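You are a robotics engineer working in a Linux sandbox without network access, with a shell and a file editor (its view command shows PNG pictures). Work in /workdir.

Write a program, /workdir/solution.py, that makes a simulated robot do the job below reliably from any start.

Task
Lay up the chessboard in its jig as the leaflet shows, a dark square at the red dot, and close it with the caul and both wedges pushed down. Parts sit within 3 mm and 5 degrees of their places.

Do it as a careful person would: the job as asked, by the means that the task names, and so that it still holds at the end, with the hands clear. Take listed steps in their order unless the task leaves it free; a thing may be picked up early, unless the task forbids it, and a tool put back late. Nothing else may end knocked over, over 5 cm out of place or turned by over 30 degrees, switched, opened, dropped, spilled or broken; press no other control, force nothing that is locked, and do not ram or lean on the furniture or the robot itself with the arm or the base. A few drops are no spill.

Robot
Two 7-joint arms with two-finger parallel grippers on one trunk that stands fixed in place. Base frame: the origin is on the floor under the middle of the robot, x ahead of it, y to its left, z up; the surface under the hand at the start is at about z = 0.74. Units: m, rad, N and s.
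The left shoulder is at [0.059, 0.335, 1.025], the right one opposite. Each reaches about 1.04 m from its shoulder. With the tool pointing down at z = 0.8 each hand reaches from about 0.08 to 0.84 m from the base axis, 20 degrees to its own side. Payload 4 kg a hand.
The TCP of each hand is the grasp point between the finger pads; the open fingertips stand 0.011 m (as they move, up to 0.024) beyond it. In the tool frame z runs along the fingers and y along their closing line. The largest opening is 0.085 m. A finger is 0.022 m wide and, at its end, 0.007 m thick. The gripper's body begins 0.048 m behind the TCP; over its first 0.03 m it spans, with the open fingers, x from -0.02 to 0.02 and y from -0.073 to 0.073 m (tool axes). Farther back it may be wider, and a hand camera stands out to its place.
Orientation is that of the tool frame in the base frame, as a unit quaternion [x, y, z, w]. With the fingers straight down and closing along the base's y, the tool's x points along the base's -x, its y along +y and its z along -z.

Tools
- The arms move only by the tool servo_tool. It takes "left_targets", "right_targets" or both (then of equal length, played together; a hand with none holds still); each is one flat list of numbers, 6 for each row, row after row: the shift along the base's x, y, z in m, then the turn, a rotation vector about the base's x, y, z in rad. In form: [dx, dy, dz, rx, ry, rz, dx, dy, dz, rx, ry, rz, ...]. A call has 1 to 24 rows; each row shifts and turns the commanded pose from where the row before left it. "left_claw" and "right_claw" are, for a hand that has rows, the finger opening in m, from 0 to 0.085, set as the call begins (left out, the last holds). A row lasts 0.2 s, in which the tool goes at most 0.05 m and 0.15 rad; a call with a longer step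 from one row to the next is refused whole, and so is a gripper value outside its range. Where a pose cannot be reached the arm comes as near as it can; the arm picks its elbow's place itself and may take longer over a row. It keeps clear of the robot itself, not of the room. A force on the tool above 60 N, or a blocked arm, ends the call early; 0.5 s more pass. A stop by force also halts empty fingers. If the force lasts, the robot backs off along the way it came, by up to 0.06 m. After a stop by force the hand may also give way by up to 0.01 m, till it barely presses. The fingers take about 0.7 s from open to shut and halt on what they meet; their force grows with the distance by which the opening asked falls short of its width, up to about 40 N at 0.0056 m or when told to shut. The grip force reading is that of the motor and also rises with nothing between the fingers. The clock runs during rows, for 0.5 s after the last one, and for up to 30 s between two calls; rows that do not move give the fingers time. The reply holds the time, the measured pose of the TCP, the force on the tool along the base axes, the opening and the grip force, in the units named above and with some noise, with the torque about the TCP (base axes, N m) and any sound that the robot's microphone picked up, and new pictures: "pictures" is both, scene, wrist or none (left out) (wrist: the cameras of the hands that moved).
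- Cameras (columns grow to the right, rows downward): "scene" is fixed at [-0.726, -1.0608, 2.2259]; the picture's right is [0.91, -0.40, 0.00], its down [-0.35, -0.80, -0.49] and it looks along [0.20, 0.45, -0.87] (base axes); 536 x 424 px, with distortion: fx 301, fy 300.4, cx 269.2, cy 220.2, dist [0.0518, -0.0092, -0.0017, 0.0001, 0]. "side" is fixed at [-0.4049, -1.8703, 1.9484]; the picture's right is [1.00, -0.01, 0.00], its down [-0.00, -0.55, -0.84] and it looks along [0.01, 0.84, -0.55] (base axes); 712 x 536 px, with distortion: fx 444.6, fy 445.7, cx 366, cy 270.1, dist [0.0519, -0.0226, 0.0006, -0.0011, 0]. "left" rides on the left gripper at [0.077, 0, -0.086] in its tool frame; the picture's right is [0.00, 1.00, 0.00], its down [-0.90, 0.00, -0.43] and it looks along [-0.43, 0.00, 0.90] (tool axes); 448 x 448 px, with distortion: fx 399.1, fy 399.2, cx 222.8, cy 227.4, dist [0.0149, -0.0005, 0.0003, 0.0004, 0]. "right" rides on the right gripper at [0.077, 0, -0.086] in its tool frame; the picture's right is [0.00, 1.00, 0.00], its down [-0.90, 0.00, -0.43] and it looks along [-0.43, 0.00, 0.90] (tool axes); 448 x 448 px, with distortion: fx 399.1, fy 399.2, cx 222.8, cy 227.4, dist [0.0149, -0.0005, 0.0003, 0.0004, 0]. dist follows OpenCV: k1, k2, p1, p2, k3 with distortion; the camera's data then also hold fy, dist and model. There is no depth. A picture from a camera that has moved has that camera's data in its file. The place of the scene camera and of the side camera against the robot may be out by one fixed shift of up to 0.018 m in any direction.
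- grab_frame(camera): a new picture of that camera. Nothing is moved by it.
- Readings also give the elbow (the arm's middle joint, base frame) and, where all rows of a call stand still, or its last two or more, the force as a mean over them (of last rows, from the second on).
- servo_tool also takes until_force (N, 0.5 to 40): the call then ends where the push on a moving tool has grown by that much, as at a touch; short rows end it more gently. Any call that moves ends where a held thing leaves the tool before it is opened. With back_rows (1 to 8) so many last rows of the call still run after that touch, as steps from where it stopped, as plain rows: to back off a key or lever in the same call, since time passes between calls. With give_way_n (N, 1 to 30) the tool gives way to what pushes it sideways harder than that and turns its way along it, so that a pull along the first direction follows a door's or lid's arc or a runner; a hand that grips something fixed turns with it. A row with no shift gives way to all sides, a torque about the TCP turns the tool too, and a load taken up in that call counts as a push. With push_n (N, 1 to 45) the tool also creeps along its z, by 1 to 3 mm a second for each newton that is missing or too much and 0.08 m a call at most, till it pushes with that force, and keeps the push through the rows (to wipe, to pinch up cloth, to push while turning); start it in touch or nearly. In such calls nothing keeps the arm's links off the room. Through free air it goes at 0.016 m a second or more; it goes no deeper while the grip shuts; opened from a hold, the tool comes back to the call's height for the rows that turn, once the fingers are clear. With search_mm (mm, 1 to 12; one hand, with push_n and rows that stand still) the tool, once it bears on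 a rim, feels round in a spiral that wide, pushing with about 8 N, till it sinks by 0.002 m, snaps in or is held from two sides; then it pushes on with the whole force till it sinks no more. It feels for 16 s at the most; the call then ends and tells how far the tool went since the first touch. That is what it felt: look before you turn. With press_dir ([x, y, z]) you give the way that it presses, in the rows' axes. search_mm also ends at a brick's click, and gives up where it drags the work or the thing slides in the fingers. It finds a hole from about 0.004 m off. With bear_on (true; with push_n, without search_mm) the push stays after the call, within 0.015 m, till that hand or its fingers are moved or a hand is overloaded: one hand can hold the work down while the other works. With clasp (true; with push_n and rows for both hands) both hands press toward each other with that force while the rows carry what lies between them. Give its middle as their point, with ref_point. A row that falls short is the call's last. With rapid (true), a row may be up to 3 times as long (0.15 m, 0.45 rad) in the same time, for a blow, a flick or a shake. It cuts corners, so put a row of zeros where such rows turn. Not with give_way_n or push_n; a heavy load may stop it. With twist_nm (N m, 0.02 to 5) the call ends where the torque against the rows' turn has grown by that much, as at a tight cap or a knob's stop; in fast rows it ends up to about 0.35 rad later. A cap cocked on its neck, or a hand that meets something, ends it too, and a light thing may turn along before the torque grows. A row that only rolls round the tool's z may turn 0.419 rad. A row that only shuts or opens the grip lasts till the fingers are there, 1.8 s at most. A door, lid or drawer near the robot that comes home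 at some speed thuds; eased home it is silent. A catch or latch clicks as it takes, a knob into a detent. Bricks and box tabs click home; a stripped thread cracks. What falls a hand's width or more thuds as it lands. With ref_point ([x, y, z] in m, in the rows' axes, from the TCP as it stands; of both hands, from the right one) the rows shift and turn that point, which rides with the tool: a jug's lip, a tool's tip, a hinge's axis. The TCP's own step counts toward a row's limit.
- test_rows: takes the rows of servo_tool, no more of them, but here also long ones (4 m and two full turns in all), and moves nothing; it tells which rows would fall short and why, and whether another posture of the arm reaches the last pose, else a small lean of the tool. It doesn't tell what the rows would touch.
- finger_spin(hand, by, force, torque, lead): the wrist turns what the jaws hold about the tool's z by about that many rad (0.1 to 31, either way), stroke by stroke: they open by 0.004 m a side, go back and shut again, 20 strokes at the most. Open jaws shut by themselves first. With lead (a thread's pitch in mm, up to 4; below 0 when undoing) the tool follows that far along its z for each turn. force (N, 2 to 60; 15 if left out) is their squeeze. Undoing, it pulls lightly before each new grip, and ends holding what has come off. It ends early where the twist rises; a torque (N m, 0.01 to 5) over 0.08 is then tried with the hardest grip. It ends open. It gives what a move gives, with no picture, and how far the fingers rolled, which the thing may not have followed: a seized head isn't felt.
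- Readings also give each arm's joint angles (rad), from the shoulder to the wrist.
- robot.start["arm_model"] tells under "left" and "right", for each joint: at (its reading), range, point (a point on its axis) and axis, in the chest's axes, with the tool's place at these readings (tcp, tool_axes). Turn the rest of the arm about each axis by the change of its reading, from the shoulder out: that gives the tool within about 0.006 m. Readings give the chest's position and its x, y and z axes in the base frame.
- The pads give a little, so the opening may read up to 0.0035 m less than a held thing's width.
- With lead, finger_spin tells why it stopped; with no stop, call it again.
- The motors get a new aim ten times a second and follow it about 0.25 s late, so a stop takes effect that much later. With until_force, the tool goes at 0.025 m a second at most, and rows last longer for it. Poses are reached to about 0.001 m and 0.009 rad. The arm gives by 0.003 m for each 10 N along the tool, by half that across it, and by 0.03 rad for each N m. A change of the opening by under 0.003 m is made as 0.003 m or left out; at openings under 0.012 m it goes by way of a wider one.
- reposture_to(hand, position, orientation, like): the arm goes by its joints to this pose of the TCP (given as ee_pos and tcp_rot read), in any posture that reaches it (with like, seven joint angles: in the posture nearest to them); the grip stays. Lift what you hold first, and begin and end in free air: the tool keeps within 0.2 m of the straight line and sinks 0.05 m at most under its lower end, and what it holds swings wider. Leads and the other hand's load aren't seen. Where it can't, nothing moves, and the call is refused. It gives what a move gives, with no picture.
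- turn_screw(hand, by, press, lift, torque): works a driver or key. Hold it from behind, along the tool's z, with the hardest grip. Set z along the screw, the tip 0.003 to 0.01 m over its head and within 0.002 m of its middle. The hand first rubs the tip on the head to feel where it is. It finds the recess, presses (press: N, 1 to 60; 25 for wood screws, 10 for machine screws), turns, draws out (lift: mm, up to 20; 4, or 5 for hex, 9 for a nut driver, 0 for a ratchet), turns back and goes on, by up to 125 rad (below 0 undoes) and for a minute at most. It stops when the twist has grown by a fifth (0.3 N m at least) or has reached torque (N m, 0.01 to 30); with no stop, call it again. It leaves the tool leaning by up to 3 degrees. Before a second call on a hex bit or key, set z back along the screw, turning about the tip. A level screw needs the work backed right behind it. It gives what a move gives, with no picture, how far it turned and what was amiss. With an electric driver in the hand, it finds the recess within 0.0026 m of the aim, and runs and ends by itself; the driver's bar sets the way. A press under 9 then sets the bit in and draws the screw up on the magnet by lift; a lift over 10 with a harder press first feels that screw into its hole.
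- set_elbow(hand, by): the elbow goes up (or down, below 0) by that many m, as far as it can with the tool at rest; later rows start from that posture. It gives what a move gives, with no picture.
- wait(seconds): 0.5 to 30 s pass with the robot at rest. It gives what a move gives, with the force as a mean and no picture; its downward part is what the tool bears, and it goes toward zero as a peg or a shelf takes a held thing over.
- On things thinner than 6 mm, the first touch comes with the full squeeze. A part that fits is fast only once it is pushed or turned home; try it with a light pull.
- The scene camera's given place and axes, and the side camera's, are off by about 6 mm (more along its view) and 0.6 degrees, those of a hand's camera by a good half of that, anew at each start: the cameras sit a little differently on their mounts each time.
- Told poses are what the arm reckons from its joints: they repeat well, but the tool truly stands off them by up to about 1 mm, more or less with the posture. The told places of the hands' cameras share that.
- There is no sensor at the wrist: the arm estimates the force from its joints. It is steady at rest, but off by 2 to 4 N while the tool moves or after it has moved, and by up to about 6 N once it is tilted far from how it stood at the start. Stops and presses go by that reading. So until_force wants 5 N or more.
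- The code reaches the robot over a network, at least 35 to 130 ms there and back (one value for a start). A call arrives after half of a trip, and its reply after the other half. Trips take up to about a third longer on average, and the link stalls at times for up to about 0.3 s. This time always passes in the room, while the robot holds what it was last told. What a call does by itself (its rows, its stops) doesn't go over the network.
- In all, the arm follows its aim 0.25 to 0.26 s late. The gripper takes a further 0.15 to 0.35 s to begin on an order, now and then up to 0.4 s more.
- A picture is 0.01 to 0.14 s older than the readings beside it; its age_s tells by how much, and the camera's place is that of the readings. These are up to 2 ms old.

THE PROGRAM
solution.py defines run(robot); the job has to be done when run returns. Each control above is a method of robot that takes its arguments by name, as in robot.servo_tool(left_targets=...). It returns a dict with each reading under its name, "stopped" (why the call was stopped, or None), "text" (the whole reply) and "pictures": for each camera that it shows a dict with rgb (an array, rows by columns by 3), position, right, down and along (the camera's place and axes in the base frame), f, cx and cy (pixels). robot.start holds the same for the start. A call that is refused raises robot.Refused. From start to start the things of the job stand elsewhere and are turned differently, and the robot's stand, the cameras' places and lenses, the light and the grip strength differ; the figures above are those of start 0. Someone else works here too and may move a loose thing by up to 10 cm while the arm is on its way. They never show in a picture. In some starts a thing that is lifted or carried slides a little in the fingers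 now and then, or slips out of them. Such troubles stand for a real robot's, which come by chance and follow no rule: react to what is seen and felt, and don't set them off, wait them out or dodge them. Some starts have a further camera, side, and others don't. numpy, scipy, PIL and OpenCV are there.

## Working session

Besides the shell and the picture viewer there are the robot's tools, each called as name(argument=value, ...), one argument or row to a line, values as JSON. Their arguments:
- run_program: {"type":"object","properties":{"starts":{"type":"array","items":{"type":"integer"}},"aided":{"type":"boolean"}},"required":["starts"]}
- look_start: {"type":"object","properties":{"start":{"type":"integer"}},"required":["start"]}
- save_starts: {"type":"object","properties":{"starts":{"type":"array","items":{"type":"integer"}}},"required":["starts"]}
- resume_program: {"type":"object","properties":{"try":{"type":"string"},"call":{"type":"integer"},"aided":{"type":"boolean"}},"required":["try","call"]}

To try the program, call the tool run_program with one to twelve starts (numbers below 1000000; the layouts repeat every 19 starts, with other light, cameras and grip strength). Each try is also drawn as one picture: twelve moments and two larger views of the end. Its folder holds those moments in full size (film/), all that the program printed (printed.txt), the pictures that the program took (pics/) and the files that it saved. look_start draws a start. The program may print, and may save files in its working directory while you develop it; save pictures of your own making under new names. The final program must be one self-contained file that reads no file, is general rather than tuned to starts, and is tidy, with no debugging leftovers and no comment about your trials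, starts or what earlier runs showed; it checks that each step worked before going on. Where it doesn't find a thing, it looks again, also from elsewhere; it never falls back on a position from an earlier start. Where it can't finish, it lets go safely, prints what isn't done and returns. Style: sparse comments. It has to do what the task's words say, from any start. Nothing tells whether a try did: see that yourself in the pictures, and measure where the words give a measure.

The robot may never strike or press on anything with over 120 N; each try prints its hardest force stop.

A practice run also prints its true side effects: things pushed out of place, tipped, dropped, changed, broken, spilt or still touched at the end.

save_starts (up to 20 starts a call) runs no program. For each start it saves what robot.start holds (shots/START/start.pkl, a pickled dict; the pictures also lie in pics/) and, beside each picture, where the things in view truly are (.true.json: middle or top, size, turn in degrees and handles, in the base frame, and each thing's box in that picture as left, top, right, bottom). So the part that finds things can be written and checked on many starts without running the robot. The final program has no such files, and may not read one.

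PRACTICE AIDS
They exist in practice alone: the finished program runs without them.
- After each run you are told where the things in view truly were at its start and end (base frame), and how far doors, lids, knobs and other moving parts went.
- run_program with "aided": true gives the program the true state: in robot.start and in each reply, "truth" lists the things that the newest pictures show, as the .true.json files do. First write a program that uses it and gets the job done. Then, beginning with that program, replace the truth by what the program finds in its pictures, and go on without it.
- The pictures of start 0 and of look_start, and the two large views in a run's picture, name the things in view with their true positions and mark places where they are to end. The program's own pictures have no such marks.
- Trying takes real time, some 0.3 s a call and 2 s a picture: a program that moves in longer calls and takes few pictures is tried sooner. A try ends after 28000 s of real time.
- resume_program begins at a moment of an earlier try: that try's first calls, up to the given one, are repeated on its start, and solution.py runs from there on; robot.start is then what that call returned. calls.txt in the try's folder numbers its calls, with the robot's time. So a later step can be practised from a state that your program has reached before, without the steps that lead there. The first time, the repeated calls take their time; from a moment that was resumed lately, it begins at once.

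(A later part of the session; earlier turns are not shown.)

```bash
cd /workdir; cat src/d_arm.py src/e_plan.py
```

```text
# ---------------------------------------------------------------- arms

class Setback(Exception):
    """A step didn't work; the job goes on after a fresh look."""


DOWN = pose(turn=np.pi * Y)


def hand_pose(at, yaw, pitch=0.0, roll=0.0):
    """Fingers down; at yaw 0 the camera is on the robot's side, and pitch leans the hand toward the camera."""
    return pose(at, yaw * Z) @ pose(turn=-pitch * Y) @ pose(turn=roll * X) @ DOWN


def hand_angles(T):
    return Rotation.from_matrix((T @ DOWN)[:3, :3]).as_euler('ZYX') * [1, -1, 1]


def sweep(A, B, long_way=False):
    """Poses from A to B, a row apart, with the hand turning either way round."""
    angles = hand_angles(A)
    change, shift = wrap(hand_angles(B) - angles), B[:3, 3] - A[:3, 3]
    change[0] -= long_way * np.copysign(2 * np.pi, change[0])
    count = int(max(norm(shift) / 0.04, norm(change) / 0.125)) + 1
    return [hand_pose(A[:3, 3] + s * shift, *(angles + s * change)) for s in np.linspace(0, 1, count + 1)]


def rows_between(A, B, step, turn=0.14):
    change = np.r_[B[:3, 3] - A[:3, 3], turn_between(A, B)]
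    count = int(max(norm(change[:3]) / step, norm(change[3:]) / turn)) + 1
    return [change / count] * count


def poses_along(path, step, turn):
    T = path[0]
    for A, B in zip(path, path[1:]):
        for row in rows_between(A, B, step, turn):
            T = shifted(turned(T, row[3:]), row[:3])
            yield T


class Arm:
    WRIST = 0.31
    SPAN = (0.27, 0.712)

    def __init__(self, robot, name):
        self.robot, self.name, self.side = robot, name, 1 if name == 'left' else -1
        self.camera = Camera()
        model = robot.start['arm_model'][name]
        chest = pose(robot.start['chest position'])
        chest[:3, :3] = np.transpose(robot.start['chest axes'])
        tool = pose(model['tcp'])
        tool[:3, :3] = np.transpose(model['tool_axes'])
        self.rest, self.rest_tool, self.limits = np.array(model['at']), chest @ tool, np.array(model['range'])
        self.points, self.axes = apply(chest, model['point']), unit(np.array(model['axis']) @ chest[:3, :3].T)
        self.shoulder = self.points[1]
        self.note(robot.start)
        self.aim = self.T
        self.held = None
        self.park = self.lookout(0.48, 0.46)

    def lookout(self, x, y):
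        """A pose high over the arm's own side of the table, with the camera looking down."""
        return hand_pose((x, y * self.side, 1.09), np.pi, -22 * DEG)

    def note(self, reply):
        self.reply = reply
        self.T = pose(reply[self.name + '_ee_pos'], Rotation.from_quat(reply[self.name + '_tcp_rot']).as_rotvec())
        self.joints = np.array(reply[self.name + '_joint angles'])
        self.opening = reply[self.name + '_width']

    def forward(self, joints):
        T, axes, points = np.eye(4), [], []
        for axis, point, angle in zip(self.axes, self.points, joints - self.rest):
            axes.append(T[:3, :3] @ axis)
            points.append(apply(T, point))
            link = pose(turn=axis * angle)
            link[:3, 3] = point - link[:3, :3] @ point
            T = T @ link
        T = T @ self.rest_tool
        return T, np.hstack([np.cross(axes, T[:3, 3] - points), axes]).T

    def solve(self, joints, goal, free=np.ones(7), rounds=2):
        for _ in range(rounds):
            T, J = self.forward(joints)
            J = J * free
            error = np.r_[goal[:3, 3] - T[:3, 3], turn_between(T, goal)]
            step = J.T @ np.linalg.solve(J @ J.T + 1e-5 * np.eye(6), error)
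            joints = joints + step / max(1, np.abs(step).max() / 0.4)
        return joints

    def allowed(self, joints, margin=0.08):
        return (joints > self.limits[:, 0] + margin).all() and (joints < self.limits[:, 1] - margin).all()

    def stretch(self, T):
        return norm(T[:3, 3] - self.WRIST * T[:3, 2] - self.shoulder)

    def reaches(self, T):
        return self.SPAN[0] < self.stretch(T) < self.SPAN[1]

    def postures(self, T):
        """Elbow-up joint angles for a pose, the least swivelled first."""
        wrist = T[:3, 3] - self.WRIST * T[:3, 2] - self.shoulder
        for swivel in (-0.2, 0.3, -0.6, 0.7, -1.0):
            joints = np.array([heading(wrist) * self.axes[0, 2], 0.7, swivel, 1.4, 0, 1.0, 0])
            now, J = self.forward(joints)
            joints[6] = turn_between(now, T) @ J[3:, 6]
            joints = wrap(self.solve(joints, T, np.arange(7) != 2, 12))
            now = self.forward(joints)[0]
            if self.allowed(joints, 0.2) and norm(now[:3, 3] - T[:3, 3]) < MM and norm(turn_between(now, T)) < 0.01:
                yield joints

    def rehearse(self, path, joints):
        """The joint angles after following a path, or None if it leaves the arm's range."""
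        if max(map(self.stretch, path)) > self.SPAN[1] + 0.012:
            return None
        for T in poses_along(path, 0.05, 0.2):
            joints = self.solve(joints, T)
            if not self.allowed(joints):
                return None
        return joints

    def servo(self, rows, picture=False, **options):
        """Play rows; returns the reason if they were stopped."""
        if 'claw' in options:
            options[self.name + '_claw'] = float(np.clip(options.pop('claw'), 0, 0.085))
        for first in range(0, len(rows), 24):
            if picture and first + 24 >= len(rows):
                options['pictures'] = 'wrist'
            targets = [float(v) for row in rows[first:first + 24] for v in row]
            self.note(self.robot.servo_tool(**{self.name + '_targets': targets}, **options))
            if self.reply['stopped']:
                self.aim = self.T
                break
        return self.reply['stopped']

    def follow(self, path, step=0.041, turn=0.14, **options):
        """Go through the poses; returns the reason if stopped on the way."""
        rows = [row for A, B in zip([self.aim, *path], path) for row in rows_between(A, B, step, turn)]
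        self.aim = path[-1]
        return self.servo(rows + [np.zeros(6)], **options)

    def move(self, path, **options):
        """Go through the poses, which must not be hindered."""
        stopped = self.follow(path, **options)
        if stopped:
            raise Setback(stopped)
        self.arrive(path[-1])

    def arrive(self, T):
        if self.off(T, 3.5 * MM, 0.035) and not self.off(T, 10 * MM, 0.1):
            self.trim(T, 1.5 * MM)
        if self.off(T, 3.5 * MM, 0.035):
            self.aim = self.T
            raise Setback('the %s hand fell short' % self.name)

    def feel(self, path, force, **options):
        """Go through the poses until the hand meets a force; returns whether it did."""
        stopped = self.follow(path, until_force=force, **options)
        if stopped and 'as much as was asked' not in stopped:
            raise Setback(stopped)
        return bool(stopped)

    def halt(self):
        self.note(self.robot.wait(seconds=0.5))

    @property
    def load(self):
        return self.held.at(self.T @ self.held.T)

    def off(self, T, distance, angle):
        return norm(T[:3, 3] - self.T[:3, 3]) > distance or norm(turn_between(self.T, T)) > angle

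    def trim(self, T, within=0.5 * MM):
        """Correct what is left between the measured pose and the one wanted."""
        for _ in range(3):
            if not self.off(T, within, within / 0.1):
                break
            stopped = self.servo(rows_between(self.T, T, 0.01) + [np.zeros(6)])
            if stopped:
                raise Setback(stopped)
        self.aim = T

    def reposture(self, T, joints):
        self.note(self.robot.reposture_to(hand=self.name, position=T[:3, 3].tolist(), like=joints.tolist(),
                                          orientation=Rotation.from_matrix(T[:3, :3]).as_quat().tolist()))
        self.aim = self.T if self.reply['stopped'] else T
        self.arrive(T)

    def grip(self, opening):
        return self.servo([np.zeros(6)] * 5, claw=opening)

    def view(self):
        picture = self.reply['pictures'].get(self.name) or self.robot.grab_frame(camera=self.name)['pictures'][self.name]
        return View(picture, self.camera, self.T, self.opening)


# ---------------------------------------------------------------- planning

OPEN = 0.085
EYE, GAZE = np.array([0.077, 0, -0.086]), np.array([-0.43, 0, 0.90])
LEANS = sorted(itertools.product(np.array([0, -12, 12, -24, 24, -36]) * DEG, np.array([0, -12, 12, -24, 24]) * DEG), key=norm)
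PITCHES = np.array([0, 11, -11, 22, -22, 33, -33, 45, -45]) * DEG
HOVER = 0.075
RELEASE = 4 * MM

# How far toward the camera from a part's middle it may be gripped and how deep, in mm, the best first.
GRIPS = {'strip': ((0, 12, -12, 24, -24, 40, -40, 60, -60), (13, 9, 5.5)),
         'caul': ((25, 38, 52, 66), (10, 6.5)),
         'wedge': ((0, 2.5, -2.5, 7, -7, 13, -13), (14, 10, 7))}

# The tilt in degrees; in mm the low edge's height and distance from its wall, and the first and last shift to the fence.
ENTRIES = {'strip': (3.5, 5.7, 3, 0, 0), 'caul': (3.5, 5.7, 3, 0, 4), 'wedge': (12, 16.1, 2.5, -1.6, 0)}


class Taking(collections.namedtuple('Taking', 'cost arm part T width opening')):
    @property
    def hover(self):
        return shifted(self.T, HOVER * Z)

    @property
    def held(self):
        return self.part.at(inverse(self.T) @ self.part.T)


Plan = collections.namedtuple('Plan', 'taking posture way goal')


def set_down(bench):
    """The next part where the hand leaves it: a strip with a finger's room beside it, the caul midway in its gap."""
    part = bench.place(bench.done)
    short = {'strip': 17 * MM, 'caul': 2.5 * MM, 'wedge': 0}[part.kind]
    return part.at(shifted(part.T, -short * bench.jig.T[:3, 1]))


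def entry(bench, part):
    """Poses of a part on its way into the jig: tilted above it, dipped in, against the wall, level, nearly down."""
    spot, jig = set_down(bench), bench.jig.T
    edge = shifted(jig, spot.middle - jig[:3, 3]) @ pose(-spot.shape.half * [1, 0, 1])
    T = min((spot.T @ pose(turn=flip) for flip in SYMMETRIES[part.kind]), key=lambda T: norm(turn_between(T, part.T)))
    tilt, dip, off, first, last = ENTRIES[part.kind]
    steps = [(off, first, dip + 20, tilt), (off, first, dip, tilt), (-1.5, first, dip, tilt), (-1.2, first, dip, 0), (-0.3, last, 3, 0)]
    return [edge @ pose(MM * np.array(step[:3]), -step[3] * DEG * Y) @ inverse(edge) @ T for step in steps]


def overlook(T, kind):
    """Above a pose in the jig, where the camera sees both the held part and the walls it goes between."""
    toward_camera = unit(T[:3, 0] * [1, 1, 0])
    return shifted(T, 0.05 * Z + toward_camera * (-0.01 if kind == 'wedge' else 0.035))


def counter_grip(part, tool):
    """Where an arm takes over a part that another holds at the tool pose: by the far end and the other faces; and the width."""
    along = part.T[:3, 0] * np.sign((part.middle - tool[:3, 3]) @ part.T[:3, 0])
    back = tool[:3, 1] * np.sign(tool[2, 1])
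    back = unit(back - along * (back @ along))
    T = np.eye(4)
    T[:3, :3] = np.transpose([along, np.cross(along, back), -back])
    _, half_width, half_depth = np.abs(T[:3, :3].T @ part.T[:3, :3]) @ part.shape.half
    T[:3, 3] = part.middle + 0.05 * along + (half_depth - 12 * MM + finger_reach(2 * half_width)) * back
    return T, 2 * half_width


def bodies(T, opening, held=None):
    hand = Thing('hand', T, hand_shape(opening))
    return [hand, held.at(T @ held.T)] if held else [hand]


class Planner:
    def __init__(self, bench, arms):
        self.bench, self.arms = bench, arms

    def clear(self, arm, movers, margin, *but):
        bench = self.bench
        tall = bench.leaflets + [bodies(other.park, OPEN)[0] for other in self.arms if other is not arm]
        tall += [body for other in self.arms if other is not arm and other.held for body in bodies(other.aim, other.opening, other.held)]
        return clearance(movers, bench.things(*but, *bench.leaflets)) > margin and clearance(movers, tall) > 10 * MM

    def raised(self, T, height, opening, held):
        lowest = min(body.corners[..., 2].min() for body in bodies(T, opening, held))
        return shifted(T, max(0, self.bench.level + height - lowest) * Z)

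    def route(self, arm, start, joints, goal, opening, held=None, but=()):
        """A clear path up, across and down, and the joint angles at its end; or None."""
        for height in (0.055, 0.08, 0.12, 0.2):
            ends = [self.raised(T, height, opening, held) for T in (start, goal)]
            blocked = False
            for long_way in (False, True):
                across = sweep(*ends, long_way)
                after = arm.rehearse([start, *across, goal], joints)
                if after is not None:
                    if all(self.clear(arm, bodies(T, opening, held), 10 * MM, *but) for T in across):
                        return [*across, goal], after
                    blocked = True
            if not blocked:
                return None

    def vantages(self, arm, point, distance, yaws):
        """Poses from which the camera faces a point, the most upright first."""
        for (pitch, roll), yaw in itertools.product(LEANS, yaws):
            T = hand_pose((0, 0, 0), yaw, pitch, roll)
            T = shifted(T, point - apply(T, EYE + distance * GAZE))
            if arm.reaches(T) and self.clear(arm, bodies(T, OPEN), 0.02):
                yield T

    def pointings(self, arm, tip):
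        """Poses with the shut fingertips at a point and square to the jig, the most upright first."""
        square = heading(self.bench.jig.T[:3, 0])
        yaws = sorted((square, square + np.pi), key=lambda yaw: abs(wrap(yaw - hand_angles(arm.aim)[0])))
        for pitch, yaw in itertools.product(PITCHES[:5], yaws):
            T = hand_pose(tip, yaw, pitch) @ pose(-finger_reach(0) * Z)
            if arm.reaches(shifted(T, HOVER * Z)) and arm.reaches(shifted(T, -0.02 * Z)):
                yield T

    def departures(self, arm):
        """Where a route may begin: as the arm stands, or else in a fresh posture."""
        yield None, arm.aim, arm.joints
        for joints in arm.postures(arm.park):
            yield joints, arm.park, joints

    def grasps(self, part):
        """Ways to take hold of a part, as (cost, tool pose, width)."""
        axes, half = part.T[:3, :3].T, part.shape.half
        up = np.abs(axes[:, 2]).argmax()
        for across in (k for k in range(3) if k != up and half[k] < 0.03):
            z = axes[up] * np.sign(axes[up, 2])
            frame = pose(part.middle)
            frame[:3, :3] = np.transpose([np.cross(axes[across], z), axes[across], z])
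            tip = pose(-finger_reach(2 * half[across]) * Z)
            offsets, depths = GRIPS[part.kind]
            for flip, pitch, (i, offset), (j, depth) in itertools.product((0, np.pi), PITCHES, enumerate(offsets), enumerate(depths)):
                T = frame @ pose(turn=flip * Z) @ hand_pose((-offset * MM, 0, half[up] - depth * MM), 0, pitch) @ tip
                yield abs(pitch) / (11 * DEG) + 0.5 * i + j * j + 6 * (part.kind == 'wedge' and across > 0), T, 2 * half[across]

    def takings(self, parts):
        """Grasps that an arm reaches and that leave room for the fingers, the best first."""
        options = []
        for part in parts:
            for (cost, T, width), arm in itertools.product(self.grasps(part), self.arms):
                if arm.reaches(T) and arm.reaches(shifted(T, HOVER * Z)):
                    effort = norm(T[:3, 3] - arm.aim[:3, 3]) + 0.2 * abs(wrap(heading(T[:3, 1]) - heading(arm.aim[:3, 1])))
                    options += [Taking(cost + effort + 1.5 * k + 2 * (arm.side * part.middle[1] < -0.05), arm, part, T, width, width + 2 * spare)
                                for k, spare in enumerate((7 * MM, 4.5 * MM, 2.5 * MM))]
        return sorted(options, key=lambda option: option.cost)

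    def plan(self, takings, targets):
        """The first taking with a way to it and on to one of the poses that targets(taking) gives for the tool."""
        for attempt in range(3):
            budget = 25
            for taking in takings:
                arm, part = taking.arm, taking.part
                goals = list(itertools.islice(targets(taking), 3))
                if not goals or not self.clear(arm, bodies(taking.T, taking.opening), 1.5 * MM, part):
                    continue
                budget -= 1
                departure = next(itertools.islice(self.departures(arm), attempt, None), None)
                if budget < 0 or not departure:
                    break
                way = self.route(arm, *departure[1:], taking.hover, taking.opening)
                joints = way and arm.rehearse([taking.hover, taking.T], way[1])
                for goal in goals if way and joints is not None else []:
                    if self.route(arm, taking.T, joints, goal, taking.width, taking.held, [part]):
                        return Plan(taking, departure[0], way[0], goal)

    def fits(self, arm, T, width, *but):
        """Whether the hand can stand at a pose and open there."""
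        return T[2, 2] < -0.55 and arm.reaches(T) and self.clear(arm, bodies(T, width + RELEASE), 0.5 * MM, *but)

    def laying(self, parts):
        """A plan that takes one of the parts straight to the next place in the jig."""
        spot = set_down(self.bench)

        def targets(taking):
            for flip in SYMMETRIES[spot.kind] if spot.kind != 'wedge' or taking.width > 0.025 else []:
                T = spot.T @ pose(turn=flip) @ inverse(taking.held.T)
                if taking.arm.reaches(overlook(T, spot.kind)) and self.fits(taking.arm, T, taking.width, taking.part):
                    yield overlook(T, spot.kind)

        return self.plan(self.takings(filter(upright, parts)), targets)

    def spots(self, arm, held, width, places, rests, *but):
        """Tool poses above those of the places where a held part can be set down in one of the rests."""
        for rest, flip in itertools.product(rests, SYMMETRIES[held.kind]):
            T = rest @ pose(turn=flip) @ inverse(held.T)
            lowest = bodies(T, width + RELEASE)[0].corners[..., 2].min()
            for place in places if T[2, 2] < -0.55 and lowest > MM else []:
                above = shifted(place @ T, 0.04 * Z)
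                if arm.reaches(above) and self.fits(arm, place @ T, width, *but):
                    yield above

    def staging(self, parts, rests):
        """A plan that takes one of the parts to a free place on the table and leaves it in one of the rests."""
        places = {arm: self.bench.free_places(parts[0].kind, arm.side) for arm in self.arms}
        return self.plan(self.takings(parts), lambda t: self.spots(t.arm, t.held, t.width, places[t.arm], rests, t.part))

    def passing(self, parts):
        """A plan that holds out a long part, by one end and rolled aside, for the other hand to take."""
        def targets(taking):
            other, = set(self.arms) - {taking.arm}
            pitch = np.arcsin(taking.held.T[2, 0] * -np.sign(taking.held.T[0, 0]))
            for x, yaw in itertools.product((0.45, 0.52), (0, np.pi)) if taking.held.T[0, 3] < -0.03 else []:
                T = pose((x, 0, self.bench.level + 0.085), -taking.arm.side * np.pi / 4 * X) @ hand_pose((0, 0, 0), yaw, pitch)
                if taking.arm.reaches(T) and other.reaches(counter_grip(taking.held.at(T @ taking.held.T), T)[0]):
                    yield T

        return self.plan(self.takings(parts), targets)
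```

```bash
cd /workdir; cat src/f_job.py
```

```text
# ---------------------------------------------------------------- the job

class Job:
    def __init__(self, robot):
        self.robot = robot
        self.arms = [Arm(robot, 'left'), Arm(robot, 'right')]
        self.bench = Bench()
        self.planner = Planner(self.bench, self.arms)
        self.ready = False

    def reposture(self, arm, joints):
        """Take up a fresh posture at the parking place, going there by the joints from high up."""
        high = shifted(arm.aim, arm.park[:3, 3] - arm.aim[:3, 3])
        route = self.planner.route(arm, arm.aim, arm.joints, high, arm.opening)
        arm.follow(route[0] if route else [shifted(arm.aim, (high[2, 3] - arm.aim[2, 3]) * Z)])
        say('reposture', arm.name)
        arm.reposture(arm.park, joints)

    def travel(self, arm, goals, opening=OPEN, **options):
        """Take the empty hand to the first of the poses that it has a way to; False if there's none."""
        goals = list(itertools.islice(goals, 12))
        for fresh in (None, *arm.postures(arm.park)):
            start = (arm.aim, arm.joints) if fresh is None else (arm.park, fresh)
            for goal in goals:
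                route = self.planner.route(arm, *start, goal, opening)
                if route:
                    if fresh is not None:
                        self.reposture(arm, fresh)
                    arm.move(route[0], claw=opening, **options)
                    return True
        return False

    def make_room(self, arm):
        for other in self.arms:
            if other is not arm and other.off(other.park, 0.02, 0.1):
                self.travel(other, [other.park])

    def survey(self):
        views = []
        for arm in self.arms:
            for x, y in ((0.48, 0.15), (0.75, 0.15), (0.75, 0.46), (0.48, 0.46)):
                if self.travel(arm, [arm.lookout(x, y)], picture=True):
                    views.append(arm.view())
        return views

    def look_at(self, arm, point, distance, yaws):
        self.make_room(arm)
        if self.travel(arm, self.planner.vantages(arm, point, distance, yaws), picture=True):
            return [arm.view()]
        return []

    def prepare(self):
        """Find the jig, fit both cameras to it and find the parts."""
        bench = self.bench
        views = self.survey()
        bench.find_fixtures(views)
        if not bench.jig:
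            raise Setback('the jig was not found')
        for arm in reversed(self.arms):
            for yaw in (180, 90, 0, -90):
                views += self.look_at(arm, bench.centre, 0.29, [yaw * DEG])
            met = bench.calibrate(arm.camera, [view for view in views if view.camera is arm.camera])
            say('calibrated', arm.name, round(met, 2), bench.jig.middle)
            if met < 0.7:
                raise Setback('the jig was not seen clearly')
        if not bench.find_dot(views):
            raise Setback('the red dot was not found')
        bench.search(views)
        bench.map_clutter(views)
        self.ready = True
        say('found', len(bench.loose), 'dark end', bench.dark_end)

    def fetch(self, planning, plan):
        """Pick up the plan's part, planning anew from a close look, and carry it to the goal."""
        bench, kind = self.bench, plan.taking.part.kind
        for _ in range(3):
            arm = plan.taking.arm
            self.make_room(arm)
            if plan.posture is not None:
                self.reposture(arm, plan.posture)
            arm.move(plan.way, claw=OPEN, picture=True)
            part = bench.confirm(plan.taking.part, [arm.view()])
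            say('confirmed', kind, part and ((part.middle - plan.taking.part.middle) * 1000).round(1), 'by', arm.name, (hand_angles(arm.T) / DEG).round())
            plan = part and planning([part])
            if not plan:
                raise Setback('the %s is not as it was' % kind)
            if plan.taking.arm is arm and plan.posture is None and not arm.off(plan.taking.hover, 0.015, 0.2):
                break
        else:
            raise Setback('the hand did not settle over the %s' % kind)
        taking = plan.taking
        arm.move([taking.hover], claw=taking.opening)
        arm.move([shifted(taking.T, 0.025 * Z)], until_force=10, picture=True)
        if not bench.stays(part, arm.view()):
            raise Setback('the %s has moved' % kind)
        arm.move([taking.T], until_force=10)
        arm.trim(taking.T)
        arm.grip(0)
        if abs(arm.opening - taking.width) > 3.5 * MM:
            raise Setback('the grip missed the %s' % kind)
        bench.loose.remove(part)
        arm.held = taking.held
        self.carry(arm, [plan.goal])
        return arm

    def carry(self, arm, goals):
        for goal in goals:
            route = self.planner.route(arm, arm.aim, arm.joints, goal, arm.opening, arm.held)
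            if route:
                return arm.move(route[0], picture=True)
        raise Setback('no way to carry the %s was found' % arm.held.kind)

    def insert(self, arm):
        """Put the held part between its walls: one end first, against its wall, then the other."""
        bench, above = self.bench, arm.aim
        for _ in range(3):
            view = arm.view()
            held = bench.in_hand(arm.held, view)
            if not held:
                raise Setback('the %s is not seen in the hand' % arm.held.kind)
            arm.held = held
            bench.sight_jig(view, arm.load)
            tilted, dipped, against, level, down = [T @ inverse(held.T) for T in entry(bench, arm.load)]
            if not self.planner.fits(arm, shifted(down, 2 * MM * Z), arm.opening - RELEASE - 2 * MM):
                raise Setback('the %s has slid in the hand' % held.kind)
            arm.move([tilted])
            arm.trim(tilted)
            if not arm.feel([dipped], 8):
                arm.feel([against], 8, step=MM)
                say('against', ((arm.T - against)[:3, 3] * 1000).round(1), np.round(arm.reply[arm.name + '_contact_force'], 1))
                arm.move([shifted(level, (arm.aim - against)[:3, 3])], turn=0.03)
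                if not arm.feel([down], 12, step=2 * MM):
                    arm.feel([shifted(down, -8 * MM * Z)], 7, step=2 * MM)
                say('down', ((arm.T - down)[:3, 3] * 1000).round(1), np.round(arm.reply[arm.name + '_contact_force'], 1))
                if (arm.T - down)[2, 3] < (5 * MM if held.kind == 'wedge' else 0):
                    return
            say('NOT IN')
            arm.move([shifted(arm.aim, 0.035 * Z), above], picture=True)
        raise Setback('the %s does not go in' % held.kind)

    def lower(self, arm):
        """Lower the held part until it bears on what is below."""
        arm.feel([shifted(arm.aim, (self.bench.level - 8 * MM - arm.load.corners[..., 2].min()) * Z)], 7)

    def let_go(self, arm):
        part = arm.load
        arm.held = None
        self.bench.loose.append(part)
        arm.grip(arm.opening + RELEASE)
        return self.check(arm, part)

    def check(self, arm, part):
        """Lift the hand off a part; returns the part as it is then seen."""
        arm.move([shifted(arm.aim, 0.03 * Z)], step=0.01)
        arm.move([shifted(arm.aim, (HOVER - 0.03) * Z)], claw=OPEN, picture=True)
        seen = self.bench.confirm(part, [arm.view()])
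        if not seen:
            raise Setback('the %s is not where it was left' % part.kind)
        say('lies', self.bench.error(seen))
        return seen

    def poke(self, tip, push, force):
        """Bring shut fingertips down to a point and push on from there, up to a force; returns the arm."""
        for arm in sorted(self.arms, key=lambda arm: norm(arm.aim[:3, 3] - tip)):
            self.make_room(arm)
            if self.travel(arm, self.planner.pointings(arm, tip + 0.03 * Z), 0.0):
                arm.move([shifted(arm.aim, -0.03 * Z)], until_force=10)
                stopped = arm.feel([shifted(arm.aim, push)], force, step=2 * MM)
                say('poked', stopped, ((apply(arm.T, finger_reach(0) * Z) - tip) * 1000).round(1), np.round(arm.reply[arm.name + '_contact_force'], 1))
                arm.move([shifted(arm.T, -8 * MM * unit(push))], step=2 * MM)
                return arm
        raise Setback('the jig is out of reach')

    def drive_home(self, part):
        """Push a strip toward the fence, or a wedge down."""
        home, way = self.bench.place(self.bench.done), self.bench.jig.T[:3, 1]
        half, gap = home.shape.half, (home.middle - part.middle) @ way
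        if part.kind == 'wedge':
            arm = self.poke(part.middle + (half[2] + 6 * MM) * Z, -0.03 * Z, 25)
        else:
            arm = self.poke(home.middle - (half[2] - 7 * MM) * Z - (gap + half[1] + 0.02) * way, (gap + 0.014) * way, 8)
        part.T = part.T @ pose((home.middle - part.middle) @ part.T[:3, :3])
        return self.check(arm, part)

    def set_aside(self, arm):
        """Carry what a hand holds to a free place on the table."""
        kind = arm.held.kind
        spots = self.planner.spots(arm, arm.held, arm.opening, self.bench.free_places(kind, arm.side), list(resting(kind)))
        self.carry(arm, itertools.islice(spots, 24))

    def hand_over(self, giver):
        """Pass the held part to the other hand, which takes it by its other two faces; returns that arm."""
        taker, = set(self.arms) - {giver}
        giver.held = self.bench.in_hand(giver.held, giver.view()) or giver.held
        part = giver.load
        T, width = counter_grip(part, giver.T)
        if not self.travel(taker, [T @ pose(-0.06 * Z)], width + 0.024):
            raise Setback('the hands cannot meet')
        taker.move([T], until_force=10)
        taker.grip(0)
        if abs(taker.opening - width) > 3.5 * MM:
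            raise Setback('the grip missed the %s' % part.kind)
        taker.held, giver.held = part.at(inverse(taker.T) @ part.T), None
        giver.grip(giver.opening + 0.024)
        giver.move([giver.aim @ pose(-0.06 * Z)])
        self.travel(giver, [giver.park])
        return taker

    def restage(self, part):
        """Put a part where and how it can be taken to the jig, or else a step nearer to that."""
        rests = list(resting(part.kind))
        plannings = [functools.partial(self.planner.staging, rests=some) for some in (rests[:1], rests[1:3], rests[3:])]
        if part.kind != 'wedge' and not upright(part):
            plannings[0] = self.planner.passing
        for planning in plannings:
            plan = planning([part])
            if plan:
                say('STAGING', part.kind, part.middle, plannings.index(planning), upright(part), plan.goal[:3, 3])
                arm = self.fetch(planning, plan)
                if planning == self.planner.passing:
                    arm = self.hand_over(arm)
                    self.set_aside(arm)
                self.lower(arm)
                return self.let_go(arm)
        raise Setback('no way to take the %s was found' % part.kind)

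    def study(self, part):
        """Look closely, from three sides, at a part that lies in an unusual way."""
        arm = min(self.arms, key=lambda arm: norm(arm.shoulder - part.middle))
        yaws = hand_angles(arm.aim)[0] + np.array([0, 2, -2])
        part = self.bench.confirm(part, [view for yaw in yaws for view in self.look_at(arm, part.middle, 0.22, [yaw])])
        say('studied', part and (part.kind, part.middle, part.T[2, :3]))
        if not part:
            raise Setback('a part is not where it seemed to be')
        return part

    def lay(self, parts):
        """Lay one of the parts in the jig and return it, or else clear the way for that."""
        bench, kind = self.bench, parts[0].kind
        odd = sorted(filter(bench.perched, bench.loose), key=lambda part: -part.middle[2])
        plan = not odd and self.planner.laying(parts)
        if not plan:
            part = (odd or parts)[0]
            if odd or not upright(part):
                part = self.study(part)
                plan = part.kind == kind and len(odd) < 2 and self.planner.laying([part])
            if not plan:
                self.restage(part)
                return None
        arm = self.fetch(self.planner.laying, plan)
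        self.insert(arm)
        part = self.let_go(arm)
        if not bench.entered(part):
            raise Setback('the %s did not go in' % kind)
        return part

    def advance(self):
        """Take the next step toward having one more part in its place."""
        bench, kind = self.bench, ORDER[self.bench.done]
        parts = [part for part in bench.loose if part.kind == kind]
        if not parts:
            raise Setback('no %s was found' % kind)
        part = max(filter(bench.entered, parts), key=lambda part: bench.error(part)[1], default=None) or self.lay(parts)
        if not part:
            return
        if kind == 'wedge' or not bench.at_home(part):
            part = self.drive_home(part)
        if not bench.at_home(part):
            raise Setback('the %s is not in its place' % kind)
        bench.loose.remove(part)
        bench.done += 1

    def free(self, arm):
        """Set down what a hand holds and draw the hand up."""
        arm.halt()
        if arm.held and arm.opening > 8 * MM:
            try:
                arm.move([self.planner.raised(arm.aim, 0.055, arm.opening, arm.held)], picture=True)
                arm.held = self.bench.in_hand(arm.held, arm.view()) or arm.held
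                self.set_aside(arm)
            except Setback:
                arm.halt()
        if arm.held and arm.opening > 8 * MM:
            self.lower(arm)
            self.bench.loose.append(arm.load)
        arm.held = None
        if 8 * MM < arm.opening < OPEN - RELEASE:
            arm.grip(arm.opening + RELEASE)
        arm.follow([self.planner.raised(arm.aim, 0.075, arm.opening, None)], step=0.02)

    def recover(self):
        """Free the hands and look until every part is accounted for: near the trouble first, then all over."""
        bench = self.bench
        for arm in self.arms:
            self.free(arm)
        if self.ready:
            arm = min(self.arms, key=lambda arm: arm.aim[2, 3])
            point = np.r_[arm.aim[:2, 3], bench.level]
            bench.take_stock(self.look_at(arm, point, 0.33, hand_angles(arm.aim)[0] + np.arange(4) * np.pi / 2))
            if any(map(bench.missing, ORDER)):
                bench.take_stock(self.inspect())
            if any(map(bench.missing, ORDER)):
                bench.take_stock(self.survey())
            say('stock', bench.done, [(p.kind[0], (p.middle * 1000).round().astype(int).tolist()) for p in bench.loose])

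    def inspect(self):
        arm = min(self.arms, key=lambda arm: norm(arm.aim[:3, 3] - self.bench.centre))
        yaws = sorted(np.arange(4) * np.pi / 2, key=lambda yaw: abs(wrap(yaw - hand_angles(arm.aim)[0])))
        return [view for yaw in yaws[:2] for view in self.look_at(arm, self.bench.centre, 0.29, [yaw])]

    def run(self):
        bench, trouble, setbacks = self.bench, None, 0
        for _ in range(50):
            try:
                if trouble:
                    self.recover()
                    trouble = None
                if not self.ready:
                    self.prepare()
                if bench.done < len(ORDER):
                    self.advance()
                if bench.done == len(ORDER):
                    bench.review(self.inspect())
                if bench.done == len(ORDER):
                    break
            except (Setback, self.robot.Refused) as error:
                say('SETBACK', error)
                trouble, setbacks = error, setbacks + 1
                if setbacks > 25:
                    break
        for arm in self.arms:
            self.free(arm)
            self.travel(arm, [arm.park])
        if bench.done < len(ORDER):
            print('Not done: %s; still to lay: %s.' % (trouble, ', '.join(ORDER[bench.done:])))


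def run(robot):
    Job(robot).run()
```

```bash
cd /workdir; for f in build.py ed.py tail.py x_drop.py lib.py cs2.py said.sh tr.py pics.py layouts.py t11.py; do echo "=== $f"; cat dev/$f; done
```

```text
=== build.py
import sys, glob, re
# build.py final | dev [extra.py]
mode=sys.argv[1]
text='\n'.join(open(f).read() for f in sorted(glob.glob('/workdir/src/*.py')))
if mode=='final':
    text=''.join(l for l in text.splitlines(True) if not l.strip().startswith('say('))
else:
    for f in sys.argv[2:]: text+='\n\n'+open(f).read()
    text+=open('/workdir/dev/tail.py').read()
open('/workdir/solution.py','w').write(text)
compile(text,'solution.py','exec'); print(len(text.splitlines()),'lines')
=== ed.py
def sub(f,a,b):
    f='/workdir/src/'+[n for n in __import__('os').listdir('/workdir/src') if n.startswith(f+'_')][0]
    s=open(f).read(); assert s.count(a)==1,(f,a,s.count(a)); open(f,'w').write(s.replace(a,b))
def between(f,a,b,new):
    f='/workdir/src/'+[n for n in __import__('os').listdir('/workdir/src') if n.startswith(f+'_')][0]
    s=open(f).read(); assert s.count(a)==1,(f,a,s.count(a)); i=s.index(a); j=s.index(b,i+1) if b else len(s); open(f,'w').write(s[:i]+new+s[j:])
=== tail.py


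# ---- dev tail
import pickle, time, traceback


class Spy:
    def __init__(self, robot):
        self._r, self.log = robot, [('start', {}, self.strip(robot.start))]

    @staticmethod
    def strip(reply):
        out = {k: v for k, v in reply.items() if k not in ('pictures',)}
        out['pictures'] = {c: {k: v for k, v in p.items() if k != 'rgb'} for c, p in reply.get('pictures', {}).items()}
        return out

    def __getattr__(self, name):
        f = getattr(self._r, name)
        if not callable(f) or name == 'Refused':
            return f
        def call(**kw):
            reply = f(**kw)
            self.log.append((name, kw, self.strip(reply)))
            return reply
        return call


def say(*a):
    line = ' '.join(map(str, ('[%d]' % (len(SPY.log) - 1), *a)))
    with open('said.txt', 'a') as f:
        f.write(line + '\n')
    if a[0] in ('SETBACK', 'STAGING', 'NOT IN', 'DRAG', 'HANDOVER'):
        print(line[:90])


_run = run


def run(robot):
    global SPY
    np.set_printoptions(suppress=True, linewidth=170, precision=4)
    SPY = Spy(robot)
    t = time.process_time()
    try:
        _run(SPY)
    except Exception:
        print(traceback.format_exc())
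    print('cpu %.0f s, calls %d' % (time.process_time() - t, len(SPY.log)))
    pickle.dump(SPY.log, open('log.pkl', 'wb'))
=== x_drop.py
# dev only: let parts fall on purpose to exercise the recovery
_follow = Arm.follow
DROP = {'left': 5, 'p': {'strip': 0.35, 'caul': 0.7, 'wedge': 0.4}}
def follow(self, path, step=0.041, turn=0.14, **options):
    rng = DROP.setdefault('rng', np.random.default_rng(int(abs(self.robot.start['left_ee_pos'][0]) * 1e4) + SEED))
    if self.held and len(path) > 3 and DROP['left'] and rng.random() < DROP['p'][self.held.kind]:
        DROP['left'] -= 1
        rows = [row for A, B in zip([self.aim, *path], path) for row in rows_between(A, B, step, turn)]
        k = int(len(rows) * rng.uniform(0.3, 1.0) ** 0.6) - 2
        self.servo(rows[:max(k, 2)])
        self.servo(rows[max(k, 2):][:4] + [np.zeros(6)], claw=0.06)
        self.grip(0)
        self.aim = self.T
        return 'DROPPED ' + self.held.kind
    return _follow(self, path, step, turn, **options)
Arm.follow = follow
SEED = 0
=== lib.py
import pickle, glob, json, sys, os, time
np=__import__('numpy'); np.set_printoptions(suppress=True,linewidth=170,precision=4)
for _f in sorted(glob.glob('/workdir/src/*.py')): exec(compile(open(_f).read(),_f,'exec'))
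def tool_of(L,h):
    T=pose(L[h+'_ee_pos']); T[:3,:3]=Rotation.from_quat(L[h+'_tcp_rot']).as_matrix(); return T
def load_old(run,cams=None):
    cams=cams or {'left':Camera(),'right':Camera()}
    st=pickle.load(open('/workdir/shots/0/start.pkl','rb'))
    V={}
    for h in cams: V['start_'+h]=View(st['pictures'][h],cams[h],tool_of(st,h),st[h+'_width'])
    for n,h,L in pickle.load(open(run+'/log.pkl','rb')): V[n]=View(L['pictures'][h],cams[h],tool_of(L,h),L[h+'_width'])
    return V,cams
def rgb_of(v):
    c=v.colour; g=c[...,0]+4.5
    return np.clip(np.exp(np.dstack([g+c[...,2]-.13,g,g+c[...,1]-.17]))-4,0,255).astype(np.uint8)
def draw(v,things,others=(),sc=2,reach=None,text=''):
    im=cv2.resize(rgb_of(v),None,fx=sc,fy=sc,interpolation=cv2.INTER_CUBIC)
    for t in things:
        oth=[o for o in [*things,*others] if o is not t]
        pts,n,seen,w=v.edge_points(t,oth,reach or 3)
        for p,s,k in zip(v.project(apply(t.T,pts)),seen,w):
            q=lambda p:tuple(int(round(a)) for a in (p+.5)*sc-.5)
            if reach and k>0: cv2.line(im,q(p),q(s),(255,255,0),1)
            cv2.circle(im,q(p),1,(0,255,255) if k>0 else (255,0,255),-1)
    im=im[::-1,::-1].copy(); cv2.putText(im,text,(4,16),0,0.55,(255,255,255),2); return im
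def sheet(ims,cols,out='/workdir/view/a.png'):
    ims=list(ims)
    while len(ims)%cols: ims.append(np.zeros_like(ims[0]))
    cv2.imwrite(out,np.vstack([np.hstack(ims[i:i+cols]) for i in range(0,len(ims),cols)]))
def adjust_shape(arrange,sigma,reaches):
    x=np.zeros(len(sigma))
    for reach in reaches:
        A=arrange(x*sigma); found=[]
        for v,t,o in A:
            pts,n,seen,w=v.edge_points(t,o,reach); L=t.shape.lines; d=L[:,1]-L[:,0]
            f=np.clip(((pts[:,None]-L[None,:,0])*d).sum(-1)/(d*d).sum(-1),0,1)
            k=norm(L[None,:,0]+f[...,None]*d-pts[:,None]).argmin(1)
            found.append((k,f[np.arange(len(k)),k],n,seen,w))
        weight=np.concatenate([f[4] for f in found])
        def misfit(x):
            return np.concatenate([((v.project(apply(t.T,t.shape.lines[k,0]*(1-f[:,None])+t.shape.lines[k,1]*f[:,None]))-seen)*n).sum(1) for (v,t,_),(k,f,n,seen,w) in zip(arrange(x*sigma),found)])
        x0,r0=x,misfit(x); J=np.array([(misfit(x+1e-3*e)-r0)/1e-3 for e in np.eye(len(x))]).T
        for scale in np.geomspace(reach/2,max(.5,reach/6),8):
            w=weight/(1+((r0+J@(x-x0))/scale)**2)/(2*scale)**2
            x=np.linalg.solve(J.T*w@J+np.eye(len(x)),J.T*w@(J@x0-r0))
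    met=(np.abs(misfit(x))<1.2)&(weight>0)
    return x*sigma,met.mean()
class FakeRobot:
    def __init__(s,start): s.start=start
def start_of(n): return pickle.load(open(f'/workdir/shots/{n}/start.pkl','rb'))
def load_run(run):
    if not os.path.isdir(run): run=sorted(glob.glob(f'/workdir/runs/{run}*'))[-1]
    log=pickle.load(open(run+'/log.pkl','rb'))
    files={c:sorted(glob.glob(f'{run}/pics/*_{c}.png')) for c in ('left','right','scene','side')}
    for n,kw,r in log:
        for c,p in r['pictures'].items():
            p['file']=files[c].pop(0)
    return log
def with_rgb(p): return dict(p,rgb=cv2.imread(p['file'])[...,::-1].copy())
def views_of(log,cams=None,first=0,last=10**6):
    cams=cams or {'left':Camera(),'right':Camera()}; out={}; readings=None
    for i,(n,kw,r) in enumerate(log):
        if 'left_ee_pos' in r: readings=r
        for h in cams:
            if h in r['pictures'] and first<=i<=last:
                v=View(with_rgb(r['pictures'][h]),cams[h],tool_of(readings,h),readings[h+'_width']); v.name=f'{i}{h[0]}'; v.arm=h; out[v.name]=v
    return out,cams
=== cs2.py
exec(open('/workdir/dev/layouts.py').read().split("if __name__")[0])
def say(*a): pass
import re
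rows=[]
for ri,run in enumerate(sorted(glob.glob('/workdir/runs/01[45]*'))):
    log=load_run(run); V,cams=views_of(log,first=1,last=400)
    p=[float(x) for x in re.search(r'calibrated left \S+ \[(.*?)\]',open(run+'/said.txt').read()).group(1).split()]
    b=Bench(); b.jig=Thing('jig',pose(p))
    for h in cams: b.calibrate(cams[h],[v for v in V.values() if v.arm==h and int(v.name[:-1])<=22])
    for v in list(V.values())[16:]:
        T=[t for t in log[int(v.name[:-1])][2].get('truth',[]) if t['name']!='leaflet']
        if any(t.get('tilt',0)>1 for t in T): continue
        th=[b.table,b.jig]+things_of(T)
        px=np.dstack(np.meshgrid(*[np.arange(6.,442,4)]*2)); sh=px.shape[:2]
        _,own,paint,up=v.trace(px.reshape(-1,2),th)
        code=(paint*100+np.round(up*3)+own*1000+5000).reshape(sh).astype(np.float32); k=np.ones((3,3))
        ok=((cv2.dilate(code,k)==cv2.erode(code,k)).ravel())&(own>=0)
        c=v.sample(px.reshape(-1,2))
        R=np.c_[np.full(len(c),ri*2+(v.arm=='left')),paint,up,c][ok]
        rows.append(R[np.random.rand(len(R))<np.where(np.isin(R[:,1],(RED,CHERRY)),1,0.05)])
np.save('/tmp/cs2.npy',np.concatenate(rows))
=== said.sh
#!/bin/bash
# said.sh run first last
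awk -F'[][]' -v a=$2 -v b=$3 '$2>=a && $2<=b && !/review/' /workdir/runs/$1*/said.txt | cut -c1-${4:-170}
=== tr.py
exec(open('/workdir/dev/lib.py').read())
# tr.py run first last : readings and moving things
log=load_run(sys.argv[1]); a,b=int(sys.argv[2]),int(sys.argv[3]); prev=None
key=lambda t:(t['name'],tuple(t['centre']),t['yaw'],t.get('tilt'))
for i in range(a,min(b+1,len(log))):
    n,kw,r=log[i]; h='left' if 'left_targets' in kw or kw.get('hand')=='left' else 'right'
    now={key(t) for t in r.get('truth',[])}
    new=[(k[0].split()[-1],)+k[1:] for k in now-prev] if prev is not None else []
    if r['pictures'] and len(new)>2: new=['..']
    prev=now
    if h+'_ee_pos' in r:
        print(i,r['time_s'],h[0],np.array(r[h+'_ee_pos']),(hand_angles(tool_of(r,h))/DEG).round(1),'F',np.array(r[h+'_contact_force']),'w',r[h+'_width'],'P'*bool(r['pictures']),(r['stopped'] or '')[:70],*new)
=== pics.py
exec(open('/workdir/dev/lib.py').read())
# pics.py run cols scale idx...
log=load_run(sys.argv[1]); ims=[]; sc=float(sys.argv[3])
want=[]
for a in sys.argv[4:]:
    want+=list(range(int(a.split('-')[0]),int(a.split('-')[-1])+1))
for i in want:
    if i>=len(log): continue
    for h in ('left','right'):
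        p=log[i][2]['pictures'].get(h)
        if p:
            im=cv2.resize(cv2.imread(p['file']),None,fx=sc,fy=sc,interpolation=cv2.INTER_AREA if sc<1 else cv2.INTER_CUBIC)
            cv2.putText(im,f'{i}{h[0]}',(4,16),0,.55,(0,255,255),2); ims.append(im)
sheet(ims,int(sys.argv[2]))
=== layouts.py
exec(open('/workdir/dev/lib.py').read())
def truth_of(n):
    seen={}
    for f in glob.glob(f'/workdir/shots/{n}/pics/*.true.json'):
        for t in json.load(open(f))['things']: seen[(t['name'],tuple(t['centre']))]=t
    return list(seen.values())
def things_of(T):
    out=[]
    for t in T:
        k={'checkered strip':'strip','red caul':'caul','cherry wedge':'wedge','leaflet':'leaflet'}.get(t['name'])
        c=np.array(t['centre']); yaw=t['yaw']*DEG
        if k=='leaflet': out.append(Thing(k,pose((c[0],c[1],.74),yaw*Z)@pose((0,-.0965,0))))
        elif k: out.append(Thing(k,pose(c,(yaw+np.pi/2)*Z)))
        else:
            s=np.array(t['size'])*500
            out.append(Thing(t['name'],pose(c,yaw*Z),Shape([block((-s[0],s[0]),(-s[1],s[1]),(-s[2],s[2]))],OAK)))
    return out
if __name__=='__main__':
    ims=[]
    for n in range(19):
        im=np.full((250,420,3),60,np.uint8)
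        P=lambda p:(int(210-p[1]*250),int(290-p[0]*250))
        for x in np.arange(.2,1.1,.2): cv2.line(im,P((x,-1)),P((x,1)),(90,90,90))
        for y in np.arange(-.8,.9,.2): cv2.line(im,P((0,y)),P((2,y)),(90,90,90))
        for t in things_of(truth_of(n)):
            col={'strip':(200,230,240),'caul':(0,0,255),'wedge':(0,160,255),'leaflet':(255,255,255)}.get(t.kind,(255,200,0))
            h=cv2.convexHull(np.array([P(p) for p in t.corners.reshape(-1,3)],np.int32)); cv2.polylines(im,[h],True,col,1)
        s=start_of(n)
        for h in ('left','right'): cv2.circle(im,P(s[h+'_ee_pos']),4,(255,0,255),1)
        cv2.putText(im,f"{n} z {s['left_ee_pos'][2]:.2f} {s['right_ee_pos'][2]:.2f}",(4,245),0,.5,(0,255,255),1); ims.append(im)
    sheet(ims,4)
=== t11.py
exec(open("/workdir/dev/t10.py").read().split("\nif __name__")[0])
# planner feasibility for toppled parts
b,arms,P=world(0); V,cams=views_of(load_run('007_start19'),first=1); b.map_clutter(list(V.values()))
print(len(b.clutter)); rng=np.random.default_rng(0)
b.loose=[p for p in b.loose if p.kind!='strip']
for kind in ('wedge','caul','strip'):
  for k,rest in list(enumerate(resting(kind)))[1:]:
    out=[]
    for trial in range(5):
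        part=Thing(kind,pose((rng.uniform(.42,.72),rng.uniform(-.45,-.3) if kind!='caul' else rng.uniform(.2,.3),.74),rng.uniform(0,7)*Z)@rest)
        keep=b.loose; b.loose=[part]; t0=time.time(); rests=list(resting(kind))
        plan=P.staging([part],rests[:1]) if kind=='wedge' else P.passing([part]); tag=''
        if not plan: plan=P.staging([part],rests[1:]); tag='2nd '
        out.append(tag+('%s %s>%s'%(plan.taking.arm.name[0],(hand_angles(plan.taking.T)/DEG).round().astype(int)[1:],(hand_angles(plan.goal)/DEG).round().astype(int)[1:]) if plan else 'NONE')+' %.1fs'%(time.time()-t0)); b.loose=keep
    print(kind,k,out,flush=True)
```

```bash
cd /workdir; dev/said.sh 016_start7 0 30; echo ...; dev/said.sh 016_start7 280 380; python dev/pics.py 016_start7 4 0.7 330-372
```

```text
[8] reposture right
[13] SETBACK the right hand fell short
[22] reposture right
...
[280] confirmed strip [-0.8 -0.3 -0. ] by left [0. 0. 0.]
[282] stays 1.0 0.97 [0.1 0.1 0. ]
[288] in hand 0.96 0.97 [-0.5  0.1 -0.6] [-0.  -0.4 -0.1]
[288] jig [-0.5 -0.2  0.2 -2.2] 0.93
[294] against [ 1.   0.2 -0.4] [ 2.7 -0.7 -2.5]
[297] down [-0.8 -0.3 -2.7] [0.4 0.3 0.5]
[300] lies [ -0.7 -17.3   0.3   0.2]
[303] poked True [-0.2 24.9  1.4] [ 0.7 -4.  -2.7]
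[306] lies [-0.3 -0.  -0.   0.2]
[312] studied ('strip', array([ 0.6282, -0.2716,  0.752 ]), array([ 0., -1., -0.]))
[312] STAGING strip [ 0.6282 -0.2716  0.752 ] 0 False [0.45  0.    0.825]
[314] confirmed strip [-0.3  0.4 -0. ] by right [-1. -0.  0.]
[316] stays 1.0 0.93 [ 0.  -0.3 -0. ]
[320] in hand 0.88 0.89 [-0.6 -0.3 -0.5] [-0.3 -0.2  0.1]
[330] SETBACK DROPPED strip
[345] stock 6 [('c', [378, 245, 755]), ('w', [514, -394, 761]), ('w', [678, -318, 750]), ('s', [506, 84, 749])]
[347] confirmed strip [-1.  -0.5 -0. ] by left [14.  0. -0.]
[349] stays 1.0 0.94 [0.1 0.2 0. ]
[355] in hand 0.87 0.89 [-0.4  0.1 -0.5] [-0.2 -0.4  0. ]
[355] jig [-0.2 -0.  -0.1 -0.3] 0.93
[360] against [ 1.1 -0.1  0.4] [ 1.8 -0.7 -2.6]
[363] down [ 1.  -0.3 -3. ] [-0.4 -0.7 -1. ]
[366] lies [  0.5 -16.9   0.2   0.5]
[369] poked False [-0.9 25.   1.2] [ 1.  -6.5 -2.2]
[372] lies [ 0.3  0.1 -0.   0.3]
[372] SETBACK no strip was found
```

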